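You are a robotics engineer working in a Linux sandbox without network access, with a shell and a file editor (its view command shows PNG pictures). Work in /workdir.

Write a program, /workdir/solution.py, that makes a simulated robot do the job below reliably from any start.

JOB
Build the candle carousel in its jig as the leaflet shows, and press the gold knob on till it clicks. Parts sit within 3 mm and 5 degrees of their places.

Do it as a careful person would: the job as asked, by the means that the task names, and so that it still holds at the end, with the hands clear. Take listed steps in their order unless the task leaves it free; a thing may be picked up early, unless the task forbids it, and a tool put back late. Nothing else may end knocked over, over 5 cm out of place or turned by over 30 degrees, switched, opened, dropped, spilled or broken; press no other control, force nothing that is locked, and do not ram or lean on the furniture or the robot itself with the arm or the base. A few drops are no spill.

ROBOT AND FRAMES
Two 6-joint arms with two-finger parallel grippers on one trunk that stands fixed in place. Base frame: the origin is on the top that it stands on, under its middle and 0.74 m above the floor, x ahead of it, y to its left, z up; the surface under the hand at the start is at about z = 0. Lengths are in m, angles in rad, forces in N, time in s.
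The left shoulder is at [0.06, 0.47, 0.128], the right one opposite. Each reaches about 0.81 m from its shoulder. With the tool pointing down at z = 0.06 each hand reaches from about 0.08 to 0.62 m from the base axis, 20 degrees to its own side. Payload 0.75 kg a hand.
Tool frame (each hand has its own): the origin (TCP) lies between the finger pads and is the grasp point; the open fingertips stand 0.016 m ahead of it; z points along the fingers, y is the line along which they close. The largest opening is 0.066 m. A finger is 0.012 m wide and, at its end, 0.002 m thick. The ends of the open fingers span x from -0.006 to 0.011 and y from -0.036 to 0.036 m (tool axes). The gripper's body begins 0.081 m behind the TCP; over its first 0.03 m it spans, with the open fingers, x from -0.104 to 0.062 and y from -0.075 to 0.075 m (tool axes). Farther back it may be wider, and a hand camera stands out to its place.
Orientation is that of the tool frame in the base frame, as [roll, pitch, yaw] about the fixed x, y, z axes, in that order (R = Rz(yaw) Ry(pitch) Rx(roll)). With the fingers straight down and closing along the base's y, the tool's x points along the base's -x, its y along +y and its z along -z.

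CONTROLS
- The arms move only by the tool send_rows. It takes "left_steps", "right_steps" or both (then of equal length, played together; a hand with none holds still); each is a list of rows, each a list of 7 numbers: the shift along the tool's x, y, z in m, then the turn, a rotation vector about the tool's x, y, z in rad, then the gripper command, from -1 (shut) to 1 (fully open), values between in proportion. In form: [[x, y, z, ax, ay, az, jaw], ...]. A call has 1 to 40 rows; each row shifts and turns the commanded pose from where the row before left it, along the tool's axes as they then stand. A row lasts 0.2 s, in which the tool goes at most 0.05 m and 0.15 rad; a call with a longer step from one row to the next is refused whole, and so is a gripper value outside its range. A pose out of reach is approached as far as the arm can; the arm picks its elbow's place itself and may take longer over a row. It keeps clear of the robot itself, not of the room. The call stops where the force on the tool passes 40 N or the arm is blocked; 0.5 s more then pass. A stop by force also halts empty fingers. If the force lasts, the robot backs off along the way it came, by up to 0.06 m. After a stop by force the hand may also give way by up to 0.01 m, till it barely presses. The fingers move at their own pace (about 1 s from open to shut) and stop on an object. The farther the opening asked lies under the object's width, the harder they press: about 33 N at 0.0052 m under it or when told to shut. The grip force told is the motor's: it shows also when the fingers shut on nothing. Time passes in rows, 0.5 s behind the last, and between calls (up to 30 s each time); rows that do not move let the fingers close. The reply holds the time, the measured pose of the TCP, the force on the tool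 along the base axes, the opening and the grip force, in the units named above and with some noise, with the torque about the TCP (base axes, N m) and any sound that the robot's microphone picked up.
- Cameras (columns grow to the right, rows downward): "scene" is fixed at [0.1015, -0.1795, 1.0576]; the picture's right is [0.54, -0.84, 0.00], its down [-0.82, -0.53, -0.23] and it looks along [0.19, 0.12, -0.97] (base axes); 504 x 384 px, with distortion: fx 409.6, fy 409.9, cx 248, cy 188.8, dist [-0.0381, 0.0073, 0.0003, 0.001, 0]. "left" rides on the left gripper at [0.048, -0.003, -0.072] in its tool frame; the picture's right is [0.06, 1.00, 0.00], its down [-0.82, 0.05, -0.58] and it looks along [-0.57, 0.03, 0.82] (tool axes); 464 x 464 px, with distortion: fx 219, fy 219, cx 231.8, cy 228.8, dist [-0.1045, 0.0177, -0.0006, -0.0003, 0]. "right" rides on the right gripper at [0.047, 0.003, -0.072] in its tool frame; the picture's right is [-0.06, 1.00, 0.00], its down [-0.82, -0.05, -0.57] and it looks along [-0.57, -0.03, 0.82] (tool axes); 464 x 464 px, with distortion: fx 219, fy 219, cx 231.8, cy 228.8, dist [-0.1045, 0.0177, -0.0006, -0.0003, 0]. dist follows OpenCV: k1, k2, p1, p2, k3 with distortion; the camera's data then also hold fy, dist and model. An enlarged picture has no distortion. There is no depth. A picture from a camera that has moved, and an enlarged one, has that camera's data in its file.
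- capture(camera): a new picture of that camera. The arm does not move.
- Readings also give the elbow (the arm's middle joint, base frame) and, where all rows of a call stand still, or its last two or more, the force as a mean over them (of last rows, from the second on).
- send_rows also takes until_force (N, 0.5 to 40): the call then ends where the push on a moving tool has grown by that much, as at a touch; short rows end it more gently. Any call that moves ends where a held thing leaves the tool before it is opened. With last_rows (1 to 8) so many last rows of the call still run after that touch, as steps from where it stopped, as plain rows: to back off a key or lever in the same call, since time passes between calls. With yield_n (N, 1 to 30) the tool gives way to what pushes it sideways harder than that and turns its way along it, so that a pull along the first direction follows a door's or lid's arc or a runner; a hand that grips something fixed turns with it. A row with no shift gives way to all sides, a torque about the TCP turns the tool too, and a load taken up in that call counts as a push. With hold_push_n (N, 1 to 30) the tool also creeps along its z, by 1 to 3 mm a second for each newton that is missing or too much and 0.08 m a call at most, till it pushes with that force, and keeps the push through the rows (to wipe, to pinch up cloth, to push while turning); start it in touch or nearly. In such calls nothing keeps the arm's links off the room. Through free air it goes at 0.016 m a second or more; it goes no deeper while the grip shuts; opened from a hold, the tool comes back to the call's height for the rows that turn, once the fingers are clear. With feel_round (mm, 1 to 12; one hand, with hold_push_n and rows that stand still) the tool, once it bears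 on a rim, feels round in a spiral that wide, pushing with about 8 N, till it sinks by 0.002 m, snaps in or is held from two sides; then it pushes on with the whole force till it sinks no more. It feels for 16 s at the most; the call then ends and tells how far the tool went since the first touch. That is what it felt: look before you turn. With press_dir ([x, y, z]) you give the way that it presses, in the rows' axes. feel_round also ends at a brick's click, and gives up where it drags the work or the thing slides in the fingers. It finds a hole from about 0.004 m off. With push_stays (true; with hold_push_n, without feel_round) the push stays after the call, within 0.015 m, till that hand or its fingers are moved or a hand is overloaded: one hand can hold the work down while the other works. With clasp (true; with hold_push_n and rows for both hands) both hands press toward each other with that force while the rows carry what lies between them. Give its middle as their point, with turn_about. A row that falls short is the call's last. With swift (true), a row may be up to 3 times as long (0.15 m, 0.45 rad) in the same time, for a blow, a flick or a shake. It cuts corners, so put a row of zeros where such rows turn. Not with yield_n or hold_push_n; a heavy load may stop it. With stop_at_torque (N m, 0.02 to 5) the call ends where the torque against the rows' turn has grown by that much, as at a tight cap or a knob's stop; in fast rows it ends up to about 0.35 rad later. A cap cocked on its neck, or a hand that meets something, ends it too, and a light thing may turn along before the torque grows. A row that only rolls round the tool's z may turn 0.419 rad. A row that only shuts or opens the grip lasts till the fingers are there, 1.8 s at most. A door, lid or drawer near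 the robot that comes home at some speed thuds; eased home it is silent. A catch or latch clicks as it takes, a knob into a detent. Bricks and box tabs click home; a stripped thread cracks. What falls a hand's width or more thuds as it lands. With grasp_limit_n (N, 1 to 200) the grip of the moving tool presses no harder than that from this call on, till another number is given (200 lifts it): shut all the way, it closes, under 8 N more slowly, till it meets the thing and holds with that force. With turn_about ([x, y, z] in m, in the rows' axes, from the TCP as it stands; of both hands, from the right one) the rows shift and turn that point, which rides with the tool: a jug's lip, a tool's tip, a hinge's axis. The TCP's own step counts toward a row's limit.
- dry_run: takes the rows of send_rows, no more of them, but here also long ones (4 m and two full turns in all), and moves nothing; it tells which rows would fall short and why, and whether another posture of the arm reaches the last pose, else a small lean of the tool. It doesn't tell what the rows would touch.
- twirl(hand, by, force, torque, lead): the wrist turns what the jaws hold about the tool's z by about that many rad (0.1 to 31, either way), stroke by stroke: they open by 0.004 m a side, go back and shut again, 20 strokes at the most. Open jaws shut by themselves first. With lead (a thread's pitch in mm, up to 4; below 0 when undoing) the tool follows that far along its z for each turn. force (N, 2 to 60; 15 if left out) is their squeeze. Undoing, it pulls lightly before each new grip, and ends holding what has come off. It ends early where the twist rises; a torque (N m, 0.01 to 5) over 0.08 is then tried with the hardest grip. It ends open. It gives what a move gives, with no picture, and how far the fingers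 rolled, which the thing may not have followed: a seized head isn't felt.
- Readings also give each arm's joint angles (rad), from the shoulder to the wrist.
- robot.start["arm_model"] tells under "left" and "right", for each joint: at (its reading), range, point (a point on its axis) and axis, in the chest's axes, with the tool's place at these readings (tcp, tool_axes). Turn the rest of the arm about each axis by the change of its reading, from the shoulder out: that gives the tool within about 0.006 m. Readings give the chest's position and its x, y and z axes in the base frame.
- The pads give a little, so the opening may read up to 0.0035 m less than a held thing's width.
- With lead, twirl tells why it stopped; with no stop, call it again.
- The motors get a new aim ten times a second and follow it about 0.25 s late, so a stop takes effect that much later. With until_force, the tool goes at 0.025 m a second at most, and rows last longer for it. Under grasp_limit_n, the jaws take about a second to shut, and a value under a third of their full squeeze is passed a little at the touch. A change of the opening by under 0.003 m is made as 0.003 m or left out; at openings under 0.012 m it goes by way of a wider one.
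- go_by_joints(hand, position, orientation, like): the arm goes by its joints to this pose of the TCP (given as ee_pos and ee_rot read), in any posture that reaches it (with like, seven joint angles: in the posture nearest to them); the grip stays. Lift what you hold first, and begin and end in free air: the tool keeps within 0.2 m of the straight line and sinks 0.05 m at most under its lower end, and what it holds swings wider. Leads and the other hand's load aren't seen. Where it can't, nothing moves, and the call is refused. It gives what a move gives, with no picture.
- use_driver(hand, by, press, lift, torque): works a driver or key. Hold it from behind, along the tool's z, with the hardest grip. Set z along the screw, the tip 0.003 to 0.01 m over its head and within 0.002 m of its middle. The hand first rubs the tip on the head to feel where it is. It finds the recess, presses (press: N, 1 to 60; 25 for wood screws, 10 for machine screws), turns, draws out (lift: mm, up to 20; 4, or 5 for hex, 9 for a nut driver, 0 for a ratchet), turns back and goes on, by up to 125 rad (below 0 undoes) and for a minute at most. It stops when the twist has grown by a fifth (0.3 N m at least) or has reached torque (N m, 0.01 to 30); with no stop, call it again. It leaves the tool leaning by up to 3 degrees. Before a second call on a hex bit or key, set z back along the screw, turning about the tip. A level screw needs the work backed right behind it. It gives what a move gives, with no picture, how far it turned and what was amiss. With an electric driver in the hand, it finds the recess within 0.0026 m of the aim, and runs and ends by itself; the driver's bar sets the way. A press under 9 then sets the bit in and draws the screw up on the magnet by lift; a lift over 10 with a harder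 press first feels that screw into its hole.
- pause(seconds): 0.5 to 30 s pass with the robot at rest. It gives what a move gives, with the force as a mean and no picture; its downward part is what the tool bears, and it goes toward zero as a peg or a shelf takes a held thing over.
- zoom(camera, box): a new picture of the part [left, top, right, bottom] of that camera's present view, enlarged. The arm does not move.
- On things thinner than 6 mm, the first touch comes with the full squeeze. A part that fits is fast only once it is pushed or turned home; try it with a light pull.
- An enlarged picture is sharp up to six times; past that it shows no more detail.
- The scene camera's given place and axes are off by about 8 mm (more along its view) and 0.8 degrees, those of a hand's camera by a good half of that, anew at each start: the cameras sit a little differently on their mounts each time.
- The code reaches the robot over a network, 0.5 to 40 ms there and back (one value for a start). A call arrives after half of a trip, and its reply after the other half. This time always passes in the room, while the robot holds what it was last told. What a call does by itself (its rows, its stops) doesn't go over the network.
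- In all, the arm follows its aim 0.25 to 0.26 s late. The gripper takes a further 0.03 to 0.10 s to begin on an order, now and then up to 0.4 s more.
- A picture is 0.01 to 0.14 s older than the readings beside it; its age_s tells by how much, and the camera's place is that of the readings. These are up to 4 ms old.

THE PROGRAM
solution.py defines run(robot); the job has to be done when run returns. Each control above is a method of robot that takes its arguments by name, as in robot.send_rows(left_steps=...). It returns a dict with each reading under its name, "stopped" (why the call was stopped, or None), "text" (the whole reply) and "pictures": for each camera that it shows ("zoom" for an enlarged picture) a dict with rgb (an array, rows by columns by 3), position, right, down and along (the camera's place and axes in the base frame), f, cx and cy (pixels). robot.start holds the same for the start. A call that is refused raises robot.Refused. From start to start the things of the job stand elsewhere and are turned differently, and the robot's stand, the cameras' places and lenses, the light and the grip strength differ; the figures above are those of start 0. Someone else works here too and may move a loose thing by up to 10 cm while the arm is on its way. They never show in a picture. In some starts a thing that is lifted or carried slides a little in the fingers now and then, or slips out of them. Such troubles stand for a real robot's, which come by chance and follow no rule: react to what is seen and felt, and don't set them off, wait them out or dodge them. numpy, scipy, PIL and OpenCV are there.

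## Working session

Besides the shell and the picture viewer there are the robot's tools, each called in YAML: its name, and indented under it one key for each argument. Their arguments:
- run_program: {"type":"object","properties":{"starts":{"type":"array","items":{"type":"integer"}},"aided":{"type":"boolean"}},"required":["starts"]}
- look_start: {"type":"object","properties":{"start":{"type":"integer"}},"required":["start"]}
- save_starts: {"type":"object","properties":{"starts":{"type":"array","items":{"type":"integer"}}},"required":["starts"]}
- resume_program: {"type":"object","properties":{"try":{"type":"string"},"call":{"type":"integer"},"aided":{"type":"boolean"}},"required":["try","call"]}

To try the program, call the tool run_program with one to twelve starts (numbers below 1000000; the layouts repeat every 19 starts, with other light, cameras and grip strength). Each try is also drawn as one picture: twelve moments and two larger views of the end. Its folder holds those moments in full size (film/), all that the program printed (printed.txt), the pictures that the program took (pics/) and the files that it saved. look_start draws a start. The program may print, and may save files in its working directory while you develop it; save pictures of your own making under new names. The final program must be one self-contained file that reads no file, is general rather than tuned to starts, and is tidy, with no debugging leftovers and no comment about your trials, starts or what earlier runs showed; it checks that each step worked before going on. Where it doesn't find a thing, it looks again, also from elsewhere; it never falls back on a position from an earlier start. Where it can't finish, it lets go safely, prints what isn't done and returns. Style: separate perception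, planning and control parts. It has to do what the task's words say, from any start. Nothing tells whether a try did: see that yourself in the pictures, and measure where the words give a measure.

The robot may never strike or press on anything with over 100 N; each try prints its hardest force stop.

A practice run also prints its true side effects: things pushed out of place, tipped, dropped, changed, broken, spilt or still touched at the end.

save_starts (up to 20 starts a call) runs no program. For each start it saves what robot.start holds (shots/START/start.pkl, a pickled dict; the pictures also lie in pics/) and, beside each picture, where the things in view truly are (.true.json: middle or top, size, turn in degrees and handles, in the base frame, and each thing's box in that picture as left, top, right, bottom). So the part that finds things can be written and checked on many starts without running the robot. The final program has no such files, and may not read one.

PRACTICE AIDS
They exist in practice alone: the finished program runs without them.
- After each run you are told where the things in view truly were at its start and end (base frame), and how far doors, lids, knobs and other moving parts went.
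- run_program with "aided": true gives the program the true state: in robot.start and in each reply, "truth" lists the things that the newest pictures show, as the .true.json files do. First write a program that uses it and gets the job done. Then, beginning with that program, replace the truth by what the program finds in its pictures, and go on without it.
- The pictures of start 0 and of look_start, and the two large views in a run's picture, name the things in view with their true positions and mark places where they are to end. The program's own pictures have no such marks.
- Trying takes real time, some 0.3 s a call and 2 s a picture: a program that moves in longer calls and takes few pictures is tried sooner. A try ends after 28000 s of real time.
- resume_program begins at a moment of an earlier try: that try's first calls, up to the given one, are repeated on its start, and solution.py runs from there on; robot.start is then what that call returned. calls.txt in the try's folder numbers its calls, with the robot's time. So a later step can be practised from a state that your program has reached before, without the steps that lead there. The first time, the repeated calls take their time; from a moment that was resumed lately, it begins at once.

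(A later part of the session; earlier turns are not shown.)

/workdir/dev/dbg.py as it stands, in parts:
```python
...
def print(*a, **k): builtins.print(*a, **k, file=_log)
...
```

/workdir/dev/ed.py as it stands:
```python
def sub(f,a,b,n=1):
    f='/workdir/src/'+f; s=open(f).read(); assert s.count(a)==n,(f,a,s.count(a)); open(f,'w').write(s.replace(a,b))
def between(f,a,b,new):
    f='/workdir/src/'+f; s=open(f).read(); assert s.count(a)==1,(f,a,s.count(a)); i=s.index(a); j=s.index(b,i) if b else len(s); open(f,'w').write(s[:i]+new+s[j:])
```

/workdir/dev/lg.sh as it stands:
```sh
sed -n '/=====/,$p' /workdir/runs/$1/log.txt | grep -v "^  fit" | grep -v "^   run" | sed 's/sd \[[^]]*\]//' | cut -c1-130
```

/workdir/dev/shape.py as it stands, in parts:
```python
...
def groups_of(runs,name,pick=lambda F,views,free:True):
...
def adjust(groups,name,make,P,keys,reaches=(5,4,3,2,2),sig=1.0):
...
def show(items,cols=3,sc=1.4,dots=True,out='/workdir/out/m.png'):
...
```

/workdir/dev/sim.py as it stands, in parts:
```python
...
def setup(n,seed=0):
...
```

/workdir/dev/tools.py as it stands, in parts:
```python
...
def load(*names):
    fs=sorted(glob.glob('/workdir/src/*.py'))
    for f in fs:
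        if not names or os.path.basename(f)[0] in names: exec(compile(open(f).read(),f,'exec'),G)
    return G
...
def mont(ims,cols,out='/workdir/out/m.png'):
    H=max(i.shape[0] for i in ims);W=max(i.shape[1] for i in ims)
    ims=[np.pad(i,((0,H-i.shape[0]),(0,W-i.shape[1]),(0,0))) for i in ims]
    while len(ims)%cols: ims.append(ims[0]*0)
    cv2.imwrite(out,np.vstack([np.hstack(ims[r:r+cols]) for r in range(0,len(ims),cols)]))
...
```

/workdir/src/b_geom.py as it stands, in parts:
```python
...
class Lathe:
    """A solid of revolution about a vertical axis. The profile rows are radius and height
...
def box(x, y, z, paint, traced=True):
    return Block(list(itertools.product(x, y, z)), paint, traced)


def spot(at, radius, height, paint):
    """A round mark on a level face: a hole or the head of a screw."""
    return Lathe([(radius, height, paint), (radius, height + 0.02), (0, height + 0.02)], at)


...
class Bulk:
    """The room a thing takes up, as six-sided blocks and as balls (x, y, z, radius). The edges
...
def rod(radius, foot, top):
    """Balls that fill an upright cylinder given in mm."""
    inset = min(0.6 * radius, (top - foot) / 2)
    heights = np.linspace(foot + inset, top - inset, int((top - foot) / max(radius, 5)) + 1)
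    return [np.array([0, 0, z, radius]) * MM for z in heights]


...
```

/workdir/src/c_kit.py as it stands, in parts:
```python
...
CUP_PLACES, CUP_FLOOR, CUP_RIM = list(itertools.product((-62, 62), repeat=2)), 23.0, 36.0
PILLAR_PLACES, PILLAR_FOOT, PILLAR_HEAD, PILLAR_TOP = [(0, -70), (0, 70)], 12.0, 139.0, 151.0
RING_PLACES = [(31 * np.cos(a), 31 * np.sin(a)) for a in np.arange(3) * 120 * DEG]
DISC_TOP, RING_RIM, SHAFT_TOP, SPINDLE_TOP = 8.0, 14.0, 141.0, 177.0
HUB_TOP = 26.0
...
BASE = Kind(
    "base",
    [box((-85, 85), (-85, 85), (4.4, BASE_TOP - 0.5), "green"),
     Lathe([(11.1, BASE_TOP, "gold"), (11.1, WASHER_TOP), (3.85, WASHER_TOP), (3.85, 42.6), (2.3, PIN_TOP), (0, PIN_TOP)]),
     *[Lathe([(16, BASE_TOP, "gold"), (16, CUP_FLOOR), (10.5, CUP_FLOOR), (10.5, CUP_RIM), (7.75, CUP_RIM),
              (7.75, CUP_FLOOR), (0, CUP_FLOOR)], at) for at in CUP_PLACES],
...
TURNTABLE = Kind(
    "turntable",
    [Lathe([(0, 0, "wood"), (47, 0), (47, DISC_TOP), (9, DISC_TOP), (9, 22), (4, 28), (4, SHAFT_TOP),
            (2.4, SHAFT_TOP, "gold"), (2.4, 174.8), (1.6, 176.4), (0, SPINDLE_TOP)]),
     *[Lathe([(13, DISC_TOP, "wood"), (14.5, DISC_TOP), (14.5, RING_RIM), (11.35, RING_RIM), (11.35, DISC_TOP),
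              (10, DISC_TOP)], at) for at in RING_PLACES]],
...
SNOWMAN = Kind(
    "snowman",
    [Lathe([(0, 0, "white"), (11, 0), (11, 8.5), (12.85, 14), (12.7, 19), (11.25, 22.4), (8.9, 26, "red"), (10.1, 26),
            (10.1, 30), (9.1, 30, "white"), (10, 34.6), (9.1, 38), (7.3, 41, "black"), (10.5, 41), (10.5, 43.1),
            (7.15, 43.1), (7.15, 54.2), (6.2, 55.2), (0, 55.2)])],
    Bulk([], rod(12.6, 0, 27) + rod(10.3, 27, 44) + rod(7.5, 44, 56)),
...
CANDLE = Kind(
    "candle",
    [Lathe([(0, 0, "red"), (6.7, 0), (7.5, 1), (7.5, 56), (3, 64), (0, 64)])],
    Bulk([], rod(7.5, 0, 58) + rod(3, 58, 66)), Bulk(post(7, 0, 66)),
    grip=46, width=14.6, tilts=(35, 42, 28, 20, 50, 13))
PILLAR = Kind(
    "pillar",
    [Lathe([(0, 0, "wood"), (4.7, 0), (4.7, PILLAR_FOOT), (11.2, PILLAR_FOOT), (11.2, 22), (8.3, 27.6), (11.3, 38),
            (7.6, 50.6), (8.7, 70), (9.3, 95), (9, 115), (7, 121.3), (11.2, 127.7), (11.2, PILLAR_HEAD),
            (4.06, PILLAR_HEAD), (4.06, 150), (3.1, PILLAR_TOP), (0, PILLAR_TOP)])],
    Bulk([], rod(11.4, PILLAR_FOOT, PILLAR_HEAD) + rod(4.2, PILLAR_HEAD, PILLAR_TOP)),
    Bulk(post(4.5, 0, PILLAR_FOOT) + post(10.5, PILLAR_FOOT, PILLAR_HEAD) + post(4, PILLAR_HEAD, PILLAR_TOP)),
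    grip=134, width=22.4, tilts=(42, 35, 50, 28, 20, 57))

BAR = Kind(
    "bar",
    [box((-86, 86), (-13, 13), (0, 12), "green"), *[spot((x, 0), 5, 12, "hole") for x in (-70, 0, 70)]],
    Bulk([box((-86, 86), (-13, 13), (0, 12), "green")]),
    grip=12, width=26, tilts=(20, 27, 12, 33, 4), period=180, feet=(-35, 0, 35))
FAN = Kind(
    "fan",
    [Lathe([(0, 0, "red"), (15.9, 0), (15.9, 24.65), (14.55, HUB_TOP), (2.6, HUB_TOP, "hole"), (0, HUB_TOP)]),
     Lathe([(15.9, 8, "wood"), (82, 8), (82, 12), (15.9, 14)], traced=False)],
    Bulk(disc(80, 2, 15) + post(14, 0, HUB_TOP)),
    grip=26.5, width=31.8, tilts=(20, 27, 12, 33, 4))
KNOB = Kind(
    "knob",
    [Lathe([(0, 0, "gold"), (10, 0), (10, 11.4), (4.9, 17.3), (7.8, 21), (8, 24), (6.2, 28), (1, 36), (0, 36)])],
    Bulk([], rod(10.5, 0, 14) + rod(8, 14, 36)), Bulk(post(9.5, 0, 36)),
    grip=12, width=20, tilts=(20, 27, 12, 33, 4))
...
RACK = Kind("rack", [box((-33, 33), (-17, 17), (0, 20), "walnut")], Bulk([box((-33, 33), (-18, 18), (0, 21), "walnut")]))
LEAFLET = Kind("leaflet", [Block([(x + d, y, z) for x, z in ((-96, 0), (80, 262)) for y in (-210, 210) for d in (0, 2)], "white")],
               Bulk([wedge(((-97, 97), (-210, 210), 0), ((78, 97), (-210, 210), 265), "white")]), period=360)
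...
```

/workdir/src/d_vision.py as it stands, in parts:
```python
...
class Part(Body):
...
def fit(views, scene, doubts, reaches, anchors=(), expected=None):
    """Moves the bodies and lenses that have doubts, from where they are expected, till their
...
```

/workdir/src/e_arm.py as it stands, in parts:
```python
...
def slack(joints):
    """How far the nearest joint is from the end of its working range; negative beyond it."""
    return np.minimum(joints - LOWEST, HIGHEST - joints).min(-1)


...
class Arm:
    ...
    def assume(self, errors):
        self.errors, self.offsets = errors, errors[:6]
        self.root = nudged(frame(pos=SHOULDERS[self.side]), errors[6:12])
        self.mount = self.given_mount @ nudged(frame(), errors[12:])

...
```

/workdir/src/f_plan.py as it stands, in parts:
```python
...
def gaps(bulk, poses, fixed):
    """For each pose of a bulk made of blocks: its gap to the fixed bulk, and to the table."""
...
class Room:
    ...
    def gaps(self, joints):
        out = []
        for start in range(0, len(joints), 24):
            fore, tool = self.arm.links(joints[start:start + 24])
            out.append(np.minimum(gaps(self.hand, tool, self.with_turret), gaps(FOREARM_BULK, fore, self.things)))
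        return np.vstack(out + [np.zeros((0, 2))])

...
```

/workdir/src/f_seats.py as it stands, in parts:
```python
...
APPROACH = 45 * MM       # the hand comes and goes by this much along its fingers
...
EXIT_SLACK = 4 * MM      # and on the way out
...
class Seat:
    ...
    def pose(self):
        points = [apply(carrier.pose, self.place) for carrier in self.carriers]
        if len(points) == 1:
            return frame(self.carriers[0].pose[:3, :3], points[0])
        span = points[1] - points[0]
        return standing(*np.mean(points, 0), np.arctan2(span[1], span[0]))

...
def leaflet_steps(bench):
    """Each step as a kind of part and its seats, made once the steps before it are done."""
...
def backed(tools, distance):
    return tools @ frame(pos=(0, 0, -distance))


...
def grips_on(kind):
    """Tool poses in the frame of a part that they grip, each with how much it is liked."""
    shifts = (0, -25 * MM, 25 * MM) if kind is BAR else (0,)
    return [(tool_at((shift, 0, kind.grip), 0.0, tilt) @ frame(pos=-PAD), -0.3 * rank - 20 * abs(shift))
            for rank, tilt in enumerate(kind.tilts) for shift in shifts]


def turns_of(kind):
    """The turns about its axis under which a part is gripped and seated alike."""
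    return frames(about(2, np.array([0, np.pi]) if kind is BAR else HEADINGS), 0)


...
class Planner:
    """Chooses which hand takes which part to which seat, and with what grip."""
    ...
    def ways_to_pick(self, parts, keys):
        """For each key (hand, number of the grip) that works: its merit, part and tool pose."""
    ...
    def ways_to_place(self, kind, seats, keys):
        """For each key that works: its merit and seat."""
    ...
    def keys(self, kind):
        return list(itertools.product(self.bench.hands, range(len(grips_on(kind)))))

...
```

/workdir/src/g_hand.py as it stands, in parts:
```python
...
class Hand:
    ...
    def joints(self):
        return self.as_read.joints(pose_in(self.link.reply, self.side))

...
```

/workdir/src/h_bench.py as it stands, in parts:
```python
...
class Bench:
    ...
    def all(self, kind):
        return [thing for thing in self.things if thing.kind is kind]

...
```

```bash
cd /workdir && sh dev/lg.sh 020_start0 | sed -n '/===== bar/,$p' | cut -c1-110 | grep -v '^ '; for s in 5 7 0; do grep -c "^watch" runs/020_start$s/log.txt; grep "^watch" runs/020_start$s/log.txt | awk '{print $NF}' | uniq | tr '\n' ' '; echo; done
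```

```text
===== bar left 20.0 Spot 842.8
reached [ 0.12 -0.96  0.32 -0.05  0.12  0.23]
gripped bar left 0.0254
watch [-0.19 -0.11 12.04] lean [-0.1  -0.04] 0.96  [0.2, -0.6, 2.0] 0.0254
watch [-0.43  0.1   3.35] lean [-0.16  0.08] 0.96  [0.1, -0.9, 2.6] 0.0254
watch [ 0.45 -0.55  0.19] lean [-0.18 -0.26] 0.96  [-1.7, 2.4, 6.6] 0.0254
pushed 2 []
watch [ 1.31 -0.64  1.34] lean [ 0.17 -0.14] 0.92  [0.3, -0.3, -3.8] 0.0336
===== bar right 20.0 Seat 879.5
reached [ 0.16 -0.68 -1.37  0.16 -0.15 -0.3 ]
gripped bar right 0.0252
watch [ 0.89  0.46 64.41] lean [0.05 0.5 ] 0.89  [0.8, -0.4, 2.8] 0.0252
watch [ 0.4   0.37 56.72] lean [-0.06 -0.23] 0.89  [0.3, 0.6, 2.1] 0.0252
enter 54.0
watch [-0.22 -0.16 49.85] lean [-0.12 -0.19] 0.88  [0.9, 0.6, 2.7] 0.0252
watch [-1.29  0.34 21.35] lean [-0.17  0.03] 0.84  [0.0, -0.4, 2.1] 0.0252
watch [-0.25  0.06 21.4 ] lean [-0.18 -0.06] 0.86  [-0.4, -0.1, 1.7] 0.0252
enter 18.0
watch [-0.15 -0.74 14.2 ] lean [-0.12 -0.07] 0.82  [1.0, 0.6, 1.9] 0.0252
watch [-0.02 -0.82 12.9 ] lean [-0.16  0.02] 0.84  [-0.1, -0.2, -0.2] 0.0252
watch [-0.24  0.31 15.13] lean [0.08 0.11] 0.82  [-0.5, -0.5, 1.3] 0.0252
enter 12.0
watch [-0.21 -0.4   7.33] lean [ 0.08 -2.37] 0.83  [2.9, 1.5, 3.1] 0.0252
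watch [-0.41 -0.85  4.64] lean [-0.18 -4.62] 0.86  [-3.0, -2.5, 7.1] 0.0252
pushed 2 []
watch [-0.04 -0.74  4.62] lean [-0.08 -4.61] 0.83  [-1.2, -2.8, 11.7] 0.0252
pushed 5 []
watch [-0.19 -0.87  4.72] lean [-0.06 -4.65] 0.83  [-1.4, -2.9, 11.8] 0.0252
pushed 8 []
watch [ 0.14 -0.51  4.61] lean [-1.28 -4.64] 0.86  [0.5, 0.9, -3.2] 0.0343
HOLDS False 0.857392520651063
===== fan right 20.0 Seat 977.2
reached [ 0.13 -0.9   0.92 -0.15 -0.08 -0.04]
gripped fan right 0.0305
watch [-0.42  0.9  47.84] lean [-0.55  1.01] 0.30  [4.2, 4.9, 1.7] 0.03
watch [ 2.66 -0.97 41.65] lean [-1.95 -0.32] 0.24  [2.4, 2.7, 5.7] 0.03
watch [-0.89  1.13 43.6 ] lean [1.92 1.94] 0.27  [2.8, 3.7, 7.1] 0.03
watch [ 0.64  1.08 44.1 ] lean [0.79 0.95] 0.19  [3.6, 2.6, 7.3] 0.03
watch [ 0.94  2.26 39.1 ] lean [0.67 0.13] 0.21  [4.2, 4.3, 6.1] 0.03
watch [-0.91 -1.55 41.44] lean [ 0.51 -0.91] 0.16  [3.7, 3.1, 6.9] 0.03
watch [ 0.21 -0.45 39.55] lean [-0.51  0.13] 0.17  [4.3, 4.2, 8.1] 0.03
enter 36.0
watch [ 0.31  3.12 37.43] lean [0.52 0.07] 0.20  [3.7, 3.8, 11.7] 0.03
watch [ 0.05 -1.53 41.08] lean [-0.67 -0.31] 0.18  [3.4, 4.7, 7.9] 0.03
enter 36.0
watch [-0.07  3.02 37.41] lean [-2.91 -1.17] 0.18  [4.4, 3.9, 12.8] 0.03
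watch [ 0.92 -0.69 39.6 ] lean [-0.54 -0.47] 0.18  [4.3, 4.2, 9.6] 0.03
enter 36.0
watch [-0.17  0.85 36.98] lean [-0.18 -0.37] 0.19  [3.8, 4.0, 11.1] 0.03
Traceback (most recent call last):
<run_path>.Trouble: the fan doesn't go in

47
0.0067 0.0157 0.0196 0.0276 0.0194 0.0286 0.0196 0.0276 0.0136 0.0226 0.0136 0.0226 0.0136 0.0226 
97
0.0189 0.0279 0.0065 0.0164 0.0192 0.0189 0.0279 0.0195 0.0276 0.0195 0.0276 0.0133 0.0223 0.0136 0.0226 0.0133 0.0136 0.0226 0.0136 0.0226 0.0205 0.0307 0.0205 0.0307 0.0254 0.0344 0.0307 0.0397 
103
0.0065 0.0163 0.0194 0.0197 0.0276 0.0194 0.0276 0.0197 0.0276 0.0134 0.0226 0.0134 0.0137 0.0226 0.0137 0.0134 0.0226 0.0134 0.0226 0.0204 0.0302 0.0204 0.0305 0.0254 0.0336 0.0252 0.0343 0.03 
```

```bash
cd /workdir/dev && cat > w2.py <<'E'
from shape import *
Gs=groups_of(['020_start7'],'bar'); print([(G_['tag'][-3:],len(G_['views'])) for G_ in Gs])
for G_ in Gs: G_['traces']=fit(G_['views'],G_['scene'],G_['doubts'],(2,),G_['anch'],G_['exp'])
show([(Gs[5],0),(Gs[5],2),(Gs[5],3),(Gs[6],2),(Gs[11],2),(Gs[11],3)])
E
python3 w2.py
```

```text
[('140', 2), ('141', 2), ('142', 2), ('143', 2), ('144', 5), ('145', 5), ('146', 5), ('147', 5), ('148', 5), ('149', 5), ('150', 5), ('151', 5), ('152', 5), ('153', 5), ('154', 5), ('155', 5), ('156', 5), ('157', 5), ('158', 5), ('159', 5), ('160', 5), ('161', 5), ('162', 5)]
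```

View /workdir/out/m.png

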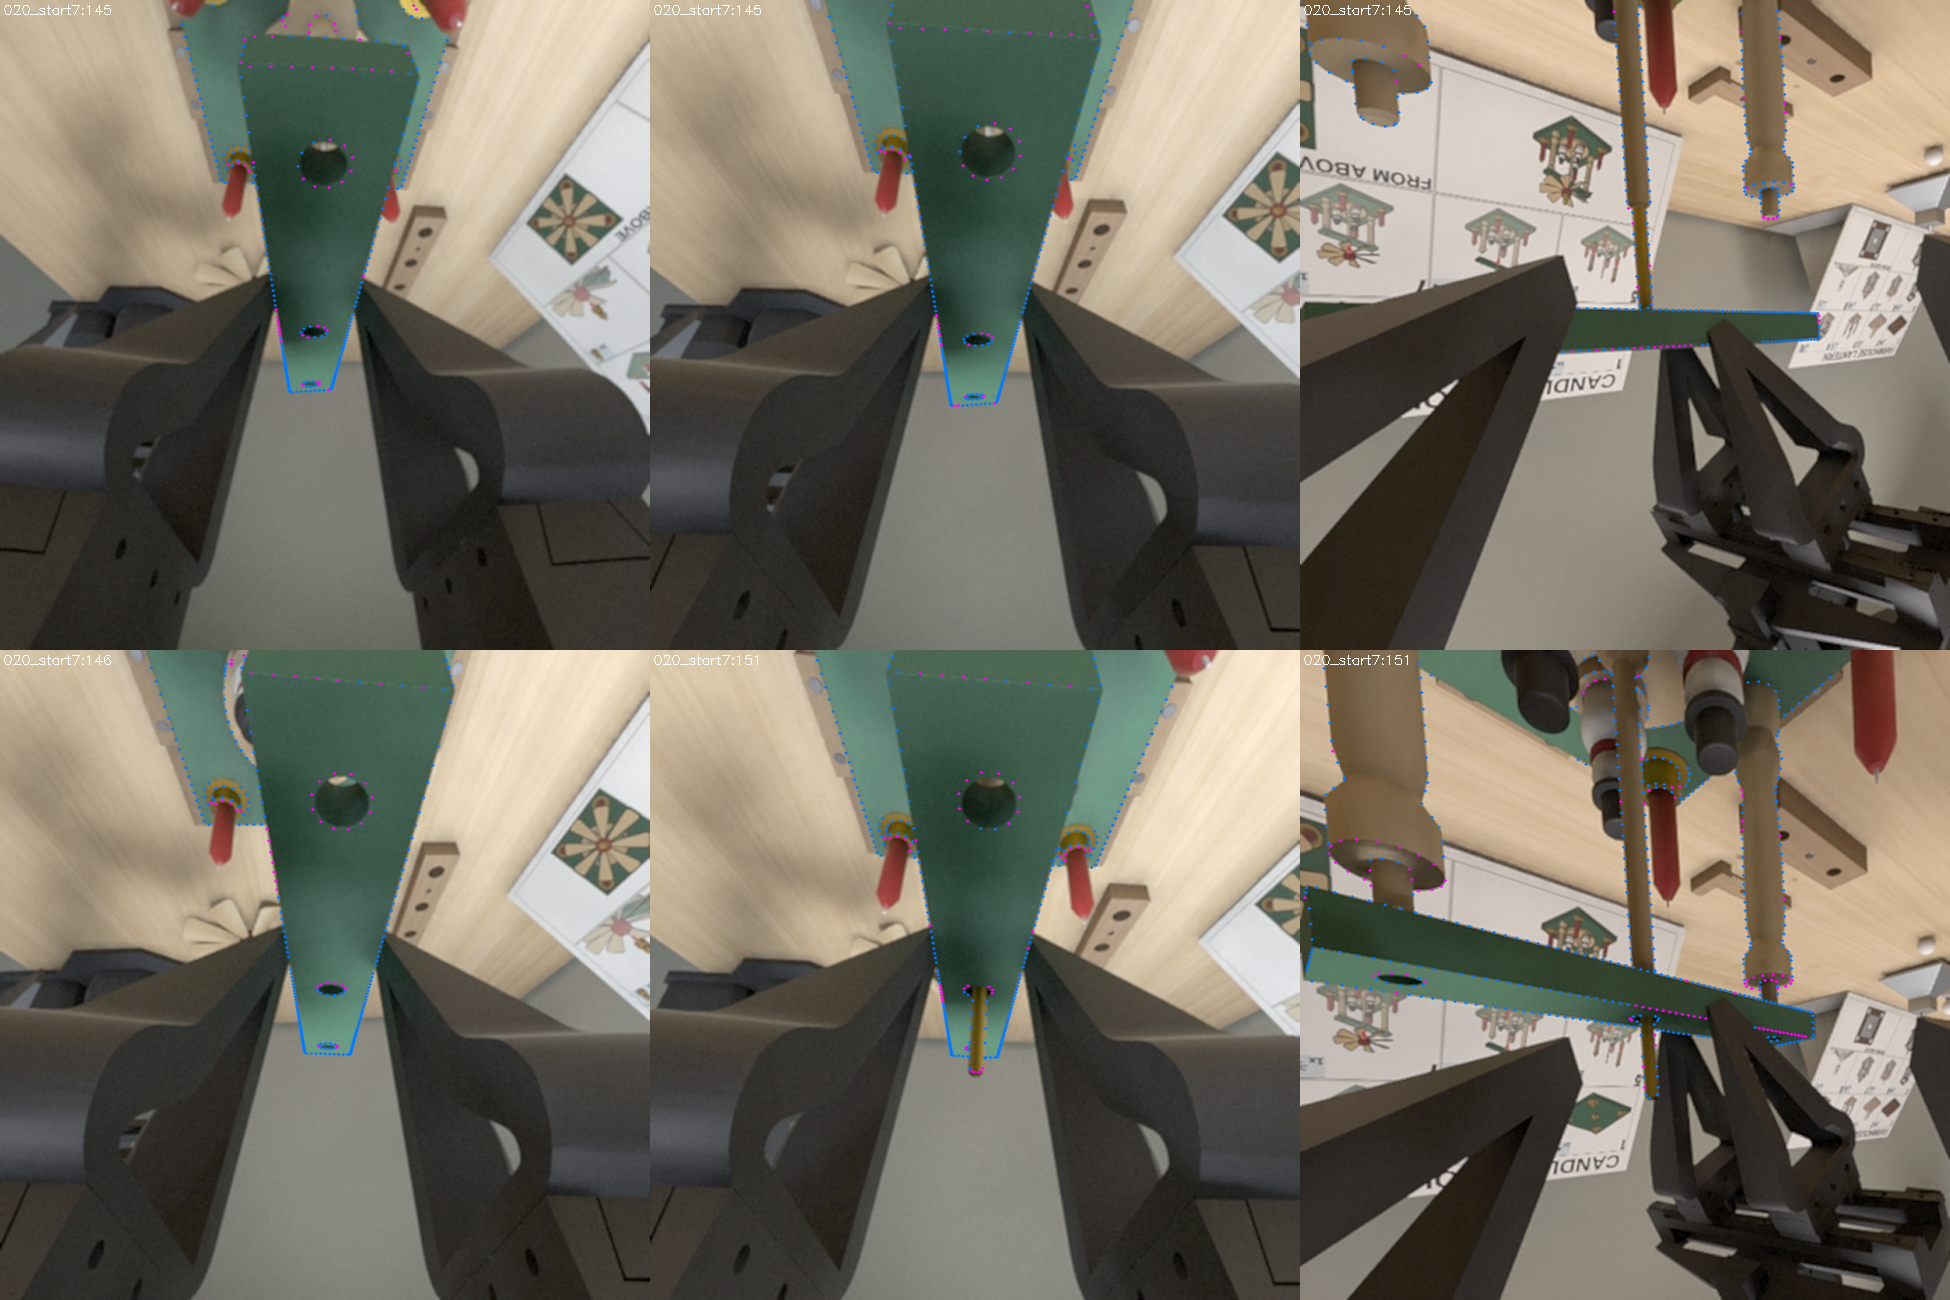

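```bash
cd /workdir/dev && cat > w3.py <<'E'
from shape import *
import sys
runs=['020_start7','020_start0']
w=sys.argv[1]
if w=='p':
    Gs=groups_of(runs,'pillar',lambda F,v,f:not any(p.kind is BAR for p in f) and (len(v)>2 or F['n']%2))
    names='r0 c0 rp z1 r1 z2 r3 z3 r4 z4 r5 z5 r6 z6 r7 z7 r8 z8 r9 z9 ra za zb rt zt ct'.split()
    P=dict(zip(names,[4,1,4.9,12,11.2,22,8.3,27.6,11.3,38,7.6,50.6,8.7,70,9.3,95,9,115,7,121.3,11.1,127.7,139,4.05,151,1]))
    mk=lambda P:[Lathe([(0,0,"wood"),(P['r0'],0),(P['rp'],P['c0']),(P['rp'],P['z1']),(P['r1'],P['z1']),(P['r1'],P['z2'])]+[(P['r'+c],P['z'+c]) for c in '3456789a']+
       [(P['ra'],P['zb']),(P['rt'],P['zb']),(P['rt'],P['zt']-P['ct']),(P['rt']-P['ct'],P['zt']),(0,P['zt'])])]
    adjust(Gs,'pillar',mk,P,names,(6,4,3,2,2),sig=1)
    Gs=[G_ for G_ in Gs if len(G_['views'])>2]
    show([(Gs[0],2),(Gs[0],3),(Gs[0],4),(Gs[7],3),(Gs[7],4),(Gs[-1],4)],out='/workdir/out/mp.png')
else:
    Gs=groups_of(runs,'bar',lambda F,v,f:len(v)==2 or F['n']%2)
    P=dict(L=86,W=13,H=12,x=70,r=4.6,rm=5)
    mk=lambda P:[box((-P['L'],P['L']),(-P['W'],P['W']),(0,P['H']),"green"),*[spot((x*P['x'],0),P['r'] if x else P['rm'],P['H'],"hole") for x in(-1,0,1)]]
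    adjust(Gs,'bar',mk,P,list(P),(4,3,2,2),sig=.5)
    Gs=groups_of(runs[:1],'fan'); Gk=groups_of(['020_start7','019_start7','018_start7'],'knob')
    P=dict(r=15.9,z=24.65,r2=14.55,H=26,h=2.6)
    mk=lambda P:[Lathe([(0,0,"red"),(P['r'],0),(P['r'],P['z']),(P['r2'],P['H']),(P['h'],P['H'],"hole"),(0,P['H'])]),FAN.solids[1]]
    adjust(Gs,'fan',mk,P,list(P),(4,3,2,2),sig=.5)
    P=dict(r=10,z1=11.4,r2=4.9,z2=17.3,r3=7.8,z3=21,r4=8,z4=24,r5=6.2,z5=28,r6=1,z6=36)
    mk=lambda P:[Lathe([(0,0,"gold"),(P['r'],0),(P['r'],P['z1'])]+[(P['r'+c],P['z'+c]) for c in '23456']+[(0,P['z6'])])]
    adjust(Gk,'knob',mk,P,list(P),(6,4,3,2,2),sig=.7)
    show([(Gs[1],1),(Gs[4],2),(Gs[4],4),(Gs[5],3),(Gk[1],1),(Gk[4],1)],out='/workdir/out/mf.png')
E
(OMP_NUM_THREADS=1 python3 w3.py p > /tmp/b.txt 2>&1 & OMP_NUM_THREADS=1 python3 w3.py f; wait; cat /tmp/b.txt) | grep -v "^reach [3-9]"
```

```text
reach 2 support 0.92
reach 2 support 0.92
L=86.35(0.05) W=13.00(0.01) H=11.84(0.02) x=70.29(0.05) r=4.34(0.01) rm=4.56(0.03)
reach 2 support 0.86
reach 2 support 0.84
r=15.92(0.04) z=24.58(0.11) r2=14.87(0.09) H=25.62(0.11) h=2.54(0.05)
reach 2 support 0.74
reach 2 support 0.75
r=9.99(0.02) z1=11.30(0.04) r2=4.66(0.47) z2=16.94(0.46) r3=7.80(0.02) z3=21.25(0.08) r4=7.82(0.02) z4=24.64(0.08) r5=6.61(0.09) z5=27.27(0.15) r6=0.97(0.02) z6=36.20(0.06)
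reach 2 support 0.76
reach 2 support 0.78
r0=4.57(0.12) c0=0.52(0.11) rp=5.01(0.02) z1=13.30(0.09) r1=11.06(0.01) z2=24.18(0.11) r3=8.18(0.02) z3=29.13(0.12) r4=11.09(0.01) z4=40.48(0.11) r5=7.59(0.01) z5=52.48(0.14) r6=8.80(0.04) z6=78.26(0.80) r7=9.05(0.02) z7=87.16(0.69) r8=8.95(0.03) z8=113.20(0.35) r9=6.99(0.07) z9=121.13(0.16) ra=10.98(0.03) za=127.42(0.15) zb=138.49(0.10) rt=3.98(0.03) zt=150.54(0.11) ct=1.30(0.11)
```

View /workdir/out/mp.png

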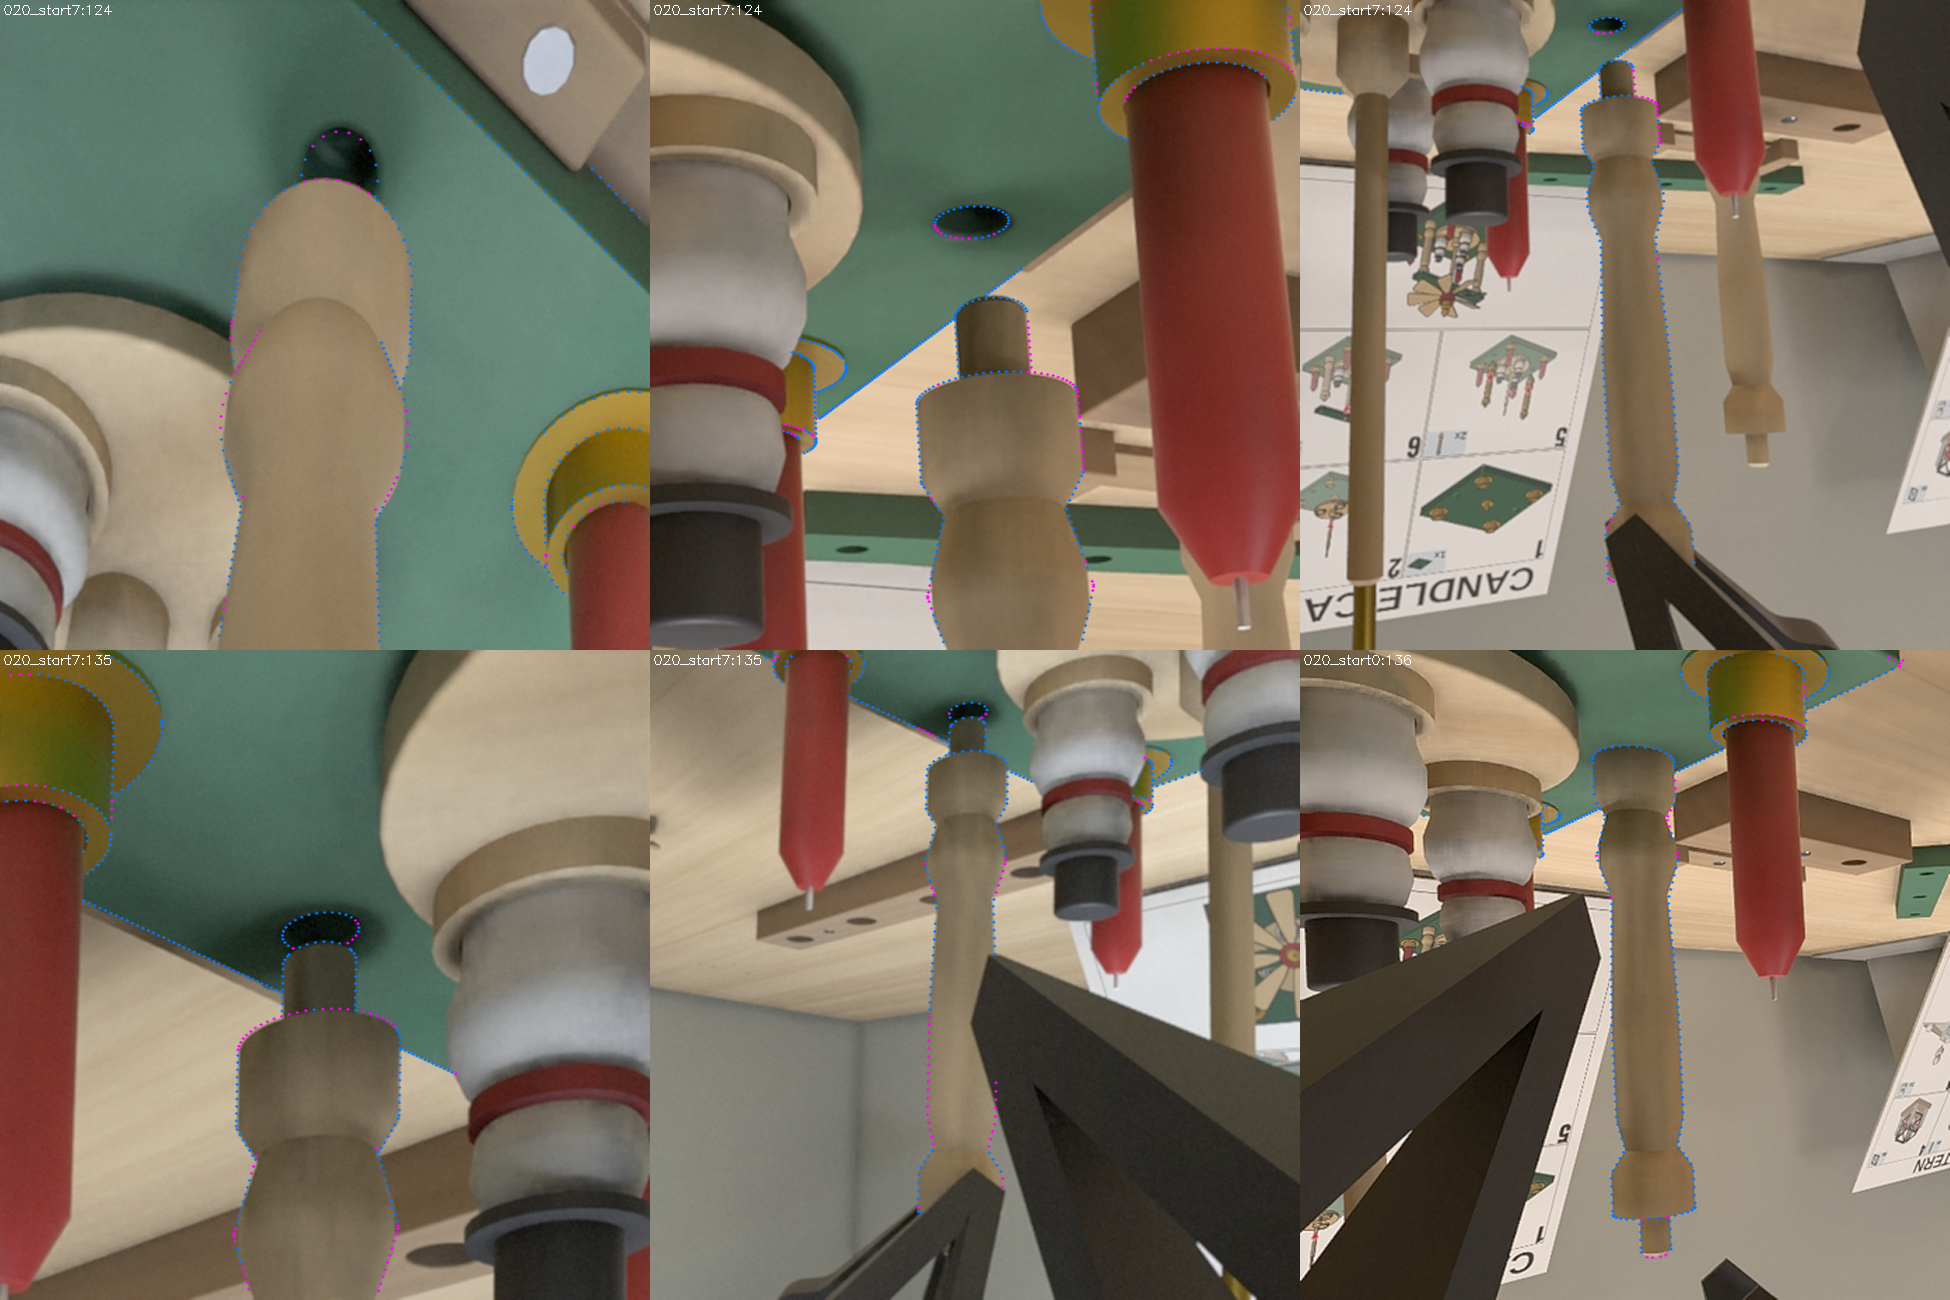

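View /workdir/out/mf.png

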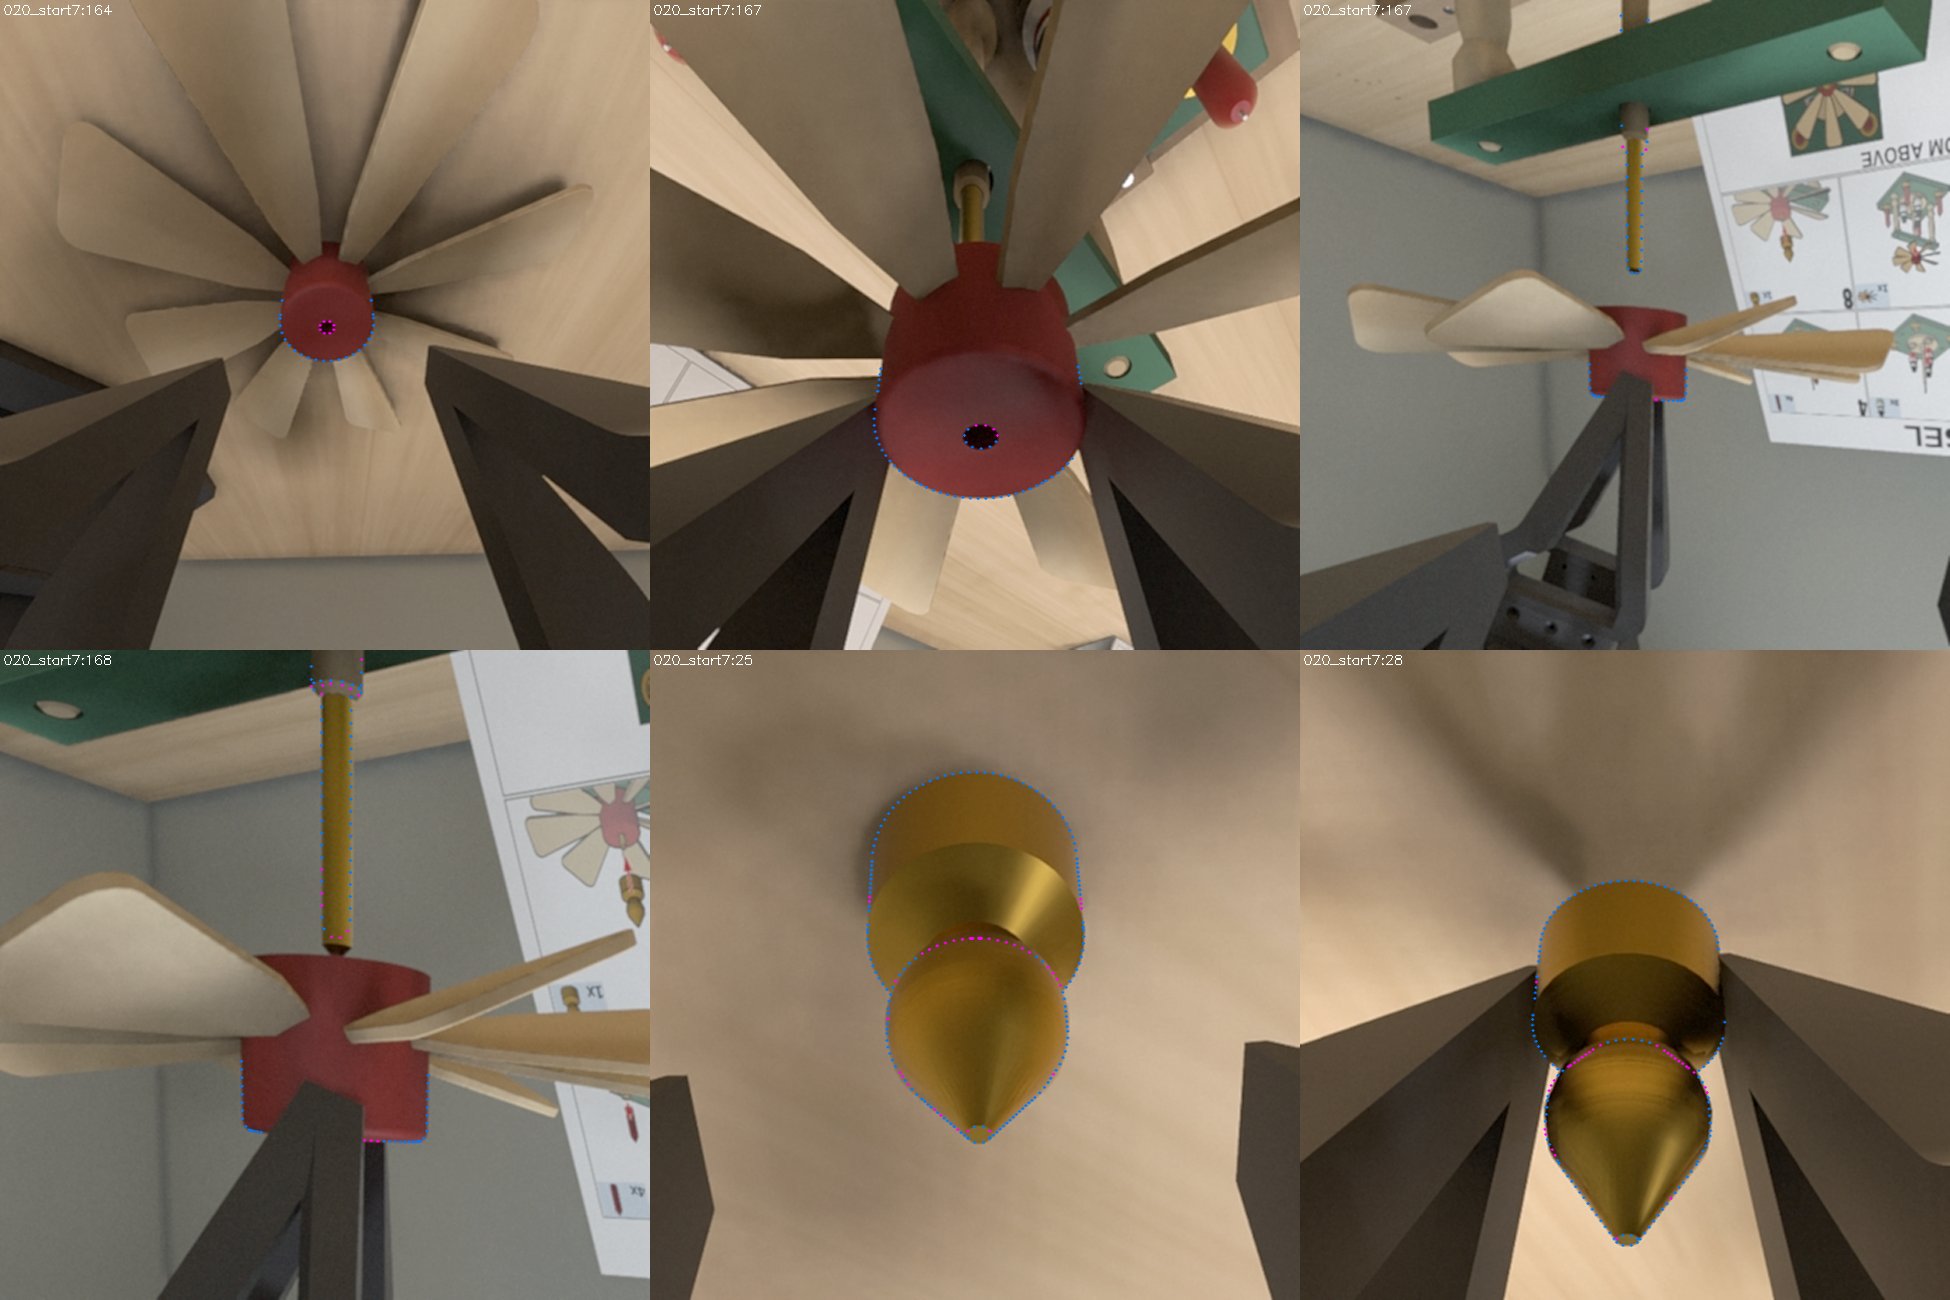

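```bash
cd /workdir/dev && python3 - <<'E'
from ed import *
sub('c_kit.py','12.0, 139.0, 151.0','13.0, 138.0, 150.0')
between('c_kit.py','    [Lathe([(0, 0, "wood"), (4.7, 0)','    Bulk([], rod(11.4','''    [Lathe([(0, 0, "wood"), (4.4, 0), (5, 0.6), (5, PILLAR_FOOT), (11, PILLAR_FOOT), (11, 23.8), (8.2, 28.8),
            (11.1, 40.1), (7.6, 52.1), (8.8, 77.9), (9.05, 86.8), (8.95, 112.8), (7, 120.7), (11, 127),
            (11, PILLAR_HEAD), (4, PILLAR_HEAD), (4, 148.8), (2.8, PILLAR_TOP), (0, PILLAR_TOP)])],
''')
sub('c_kit.py','grip=134, width=22.4','grip=133, width=22')
sub('c_kit.py','*[spot((x, 0), 5, 12, "hole") for x in (-70, 0, 70)]]','*[spot((x, 0), 4.4, 12, "hole") for x in (-70, 0, 70)]]')
sub('c_kit.py','(15.9, 24.65), (14.55, HUB_TOP), (2.6, HUB_TOP, "hole")','(15.9, 24.9), (14.8, HUB_TOP), (2.6, HUB_TOP, "hole")')
sub('c_kit.py','(10, 11.4), (4.9, 17.3), (7.8, 21), (8, 24), (6.2, 28), (1, 36), (0, 36)])]','(10, 11.2), (4.7, 17), (7.8, 21.2), (7.8, 24.6), (6.6, 27.2), (1, 36), (0, 36)])]')
sub('c_kit.py','''(2.4, SHAFT_TOP, "gold"), (2.4, 174.8), (1.6, 176.4), (0, SPINDLE_TOP)]''','''(2.25, SHAFT_TOP, "gold"), (2.25, 175.5), (0.8, SPINDLE_TOP), (0, SPINDLE_TOP)]''')
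E
cat > w4.py <<'E'
from sim import *
F=pickle.load(open('/workdir/runs/020_start7/fits.pkl','rb'))[-1]
robot,b=setup(7)
for h in b.hands: h.arm.assume(np.zeros(18))
K={k.name:k for k in (BASE,TURNTABLE,SNOWMAN,CANDLE,PILLAR,BAR,FAN,KNOB,RACK,LEAFLET)}
b.things=[Part(K[n],p) for n,p,_,_ in F['scene']]; b.base=b.things[0]
for p in b.things:
    if p.kind not in (KNOB,RACK,LEAFLET,BASE): p.seat=True
pl=Planner(b); seats=list(leaflet_steps(b))[-1][1]; print(b.all(KNOB)[0].pose[:3,3],seats[0].pose[:3,3])
print({(k[0].side,k[1]):round(v[0],2) for k,v in pl.ways_to_pick(b.all(KNOB),pl.keys(KNOB)).items()})
print({(k[0].side,k[1]):round(v[0],2) for k,v in pl.ways_to_place(KNOB,seats,pl.keys(KNOB)).items()})
for h in b.hands:
  room=pl.room(h,KNOB,EXIT_SLACK)
  for gp,_ in grips_on(KNOB):
    tools=seats[0].pose@turns_of(KNOB)@gp; J=h.arm.joints(tools); i=slack(J).argmax(); print(h.side,J[i],slack(J).max(),room.gaps(J[i:i+1])*1e3,slack(h.arm.joints(backed(tools[i],APPROACH))))
E
python3 w4.py
```

```text
[0.22 0.09 0.  ] [ 0.34 -0.08  0.19]
{('left', 0): np.float64(3.05), ('left', 1): np.float64(2.57), ('left', 2): np.float64(2.64), ('left', 3): np.float64(1.94), ('left', 4): np.float64(2.0), ('right', 0): np.float64(3.23), ('right', 1): np.float64(2.84), ('right', 2): np.float64(2.64), ('right', 3): np.float64(2.06), ('right', 4): np.float64(1.74)}
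{}
left [-1.12  0.91  0.2   0.04  1.68 -0.1 ] -0.18404716301178625 [[ -0.81 193.3 ]] -0.18404716301178647
left [-1.1   0.66  0.7  -0.02  1.31  0.03] 0.323620439035167 [[  1.18 195.78]] 0.304834512189745
left [-1.05  0.96  0.2  -0.2   2.1   2.09] -0.1840471630117863 [[ -3.38 159.96]] -0.18404716301178653
left [-1.1   0.54  0.94 -0.02  1.08  0.04] 0.5556776148756707 [[  1.05 195.64]] 0.5867645981042761
left [-1.12  0.94  0.2   0.07  1.98 -1.14] -0.1840471630117863 [[ -2.49 168.5 ]] -0.18404716301178653
right [ 0.95  0.17  1.44  0.    1.18 -0.01] 0.83790283840275 [[  1.34 196.06]] 0.7142412099155944
right [ 1.09  0.17  1.47 -0.36  1.17  0.87] 0.8463854085993472 [[  1.06 195.77]] 0.7247506251029003
right [ 0.95  0.27  1.27  0.    1.39 -0.01] 0.6316277551380329 [[  1.84 196.56]] 0.4929871530722112
right [ 1.15  0.17  1.51 -0.51  1.16  1.1 ] 0.8549950897553495 [[  0.94 195.63]] 0.7400805703517228
right [ 0.95  0.39  1.09 -0.    1.6  -0.01] 0.4216211936866925 [[  2.51 197.22]] 0.2561970930296904
```

```bash
cd /workdir/dev && cat > w5.py <<'E'
from tools import *
LAY=pickle.load(open('layouts.pkl','rb'))
YB={0:-.13,11:-.13,18:-.13,4:-.18,15:-.18,7:-.08,13:-.08,2:-.03,6:-.03,12:-.03}
names={}
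for n in range(19):
    for t in LAY[n]: names.setdefault(t['name'],[]).append((n,t))
for k,v in names.items():
    c=np.array([np.array(t['centre'])-(0,YB.get(n,.02),0) for n,t in v]); print(k,len(v),'x',c[:,0].min().round(3),c[:,0].max().round(3),'y-yb',c[:,1].min().round(3),c[:,1].max().round(3),v[0][1].get('size'),v[0][1]['foot_top_z'])
print(v[0][1].keys())
print([(n,t['centre'],t['yaw']) for n,t in names['carousel leaflet']])
ims=[cv2.imread(sorted(glob.glob(f'/workdir/runs/020_start{s}/pics/*scene.png'))[-1]) for s in (0,5,7)]
mont([cv2.resize(i,None,fx=1.3,fy=1.3) for i in ims],3)
E
python3 w5.py
```

```text
spindle turntable 19 x 0.088 0.498 y-yb -0.019 0.377 [0.094, 0.094, 0.177] [0.0, 0.177]
snowman figure 55 x 0.076 0.539 y-yb -0.091 0.422 [0.025, 0.025, 0.056] [0.0, 0.056]
taper candle 76 x 0.46 0.46 y-yb -0.307 -0.142 [0.015, 0.015, 0.066] [0.005, 0.071]
turned pillar 38 x 0.385 0.385 y-yb 0.157 0.223 [0.022, 0.022, 0.151] [0.006, 0.157]
bridge bar 19 x 0.132 0.551 y-yb 0.025 0.371 [0.172, 0.026, 0.012] [0.0, 0.012]
fan wheel 19 x 0.161 0.298 y-yb -0.311 -0.192 [0.164, 0.164, 0.026] [0.0, 0.026]
spindle knob 19 x 0.154 0.587 y-yb -0.379 0.138 [0.02, 0.02, 0.036] [0.0, 0.036]
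carousel base 18 x 0.33 0.33 y-yb 0.0 0.0 [0.17, 0.17, 0.04] [0.004, 0.044]
ball knob 30 x 0.24 0.408 y-yb 0.465 0.465 [0.022, 0.022, 0.02] [0.0, 0.02]
carousel leaflet 8 x 0.624 0.679 y-yb -0.066 0.015 [0.42, 0.193, 0.265] [0.0, 0.265]
tin roof 1 x 0.465 0.465 y-yb 0.59 0.59 [0.092, 0.092, 0.069] [0.0, 0.069]
square top frame 1 x 0.3 0.3 y-yb 0.59 0.59 [0.15, 0.15, 0.01] [0.012, 0.022]
lantern base 1 x 0.32 0.32 y-yb 0.79 0.79 [0.15, 0.15, 0.022] [0.004, 0.026]
dict_keys(['name', 'centre', 'size', 'yaw', 'tilt', 'foot_top_z', 'box'])
[(2, [0.679, -0.03, 0.133], -90.0), (3, [0.679, 0.02, 0.133], -90.0), (5, [0.643, -0.044, 0.133], -90.0), (8, [0.675, 0.019, 0.133], -89.0), (10, [0.672, 0.035, 0.133], -91.0), (11, [0.679, -0.13, 0.133], -90.0), (16, [0.624, -0.037, 0.133], -97.0), (17, [0.631, -0.046, 0.133], -83.0)]
```

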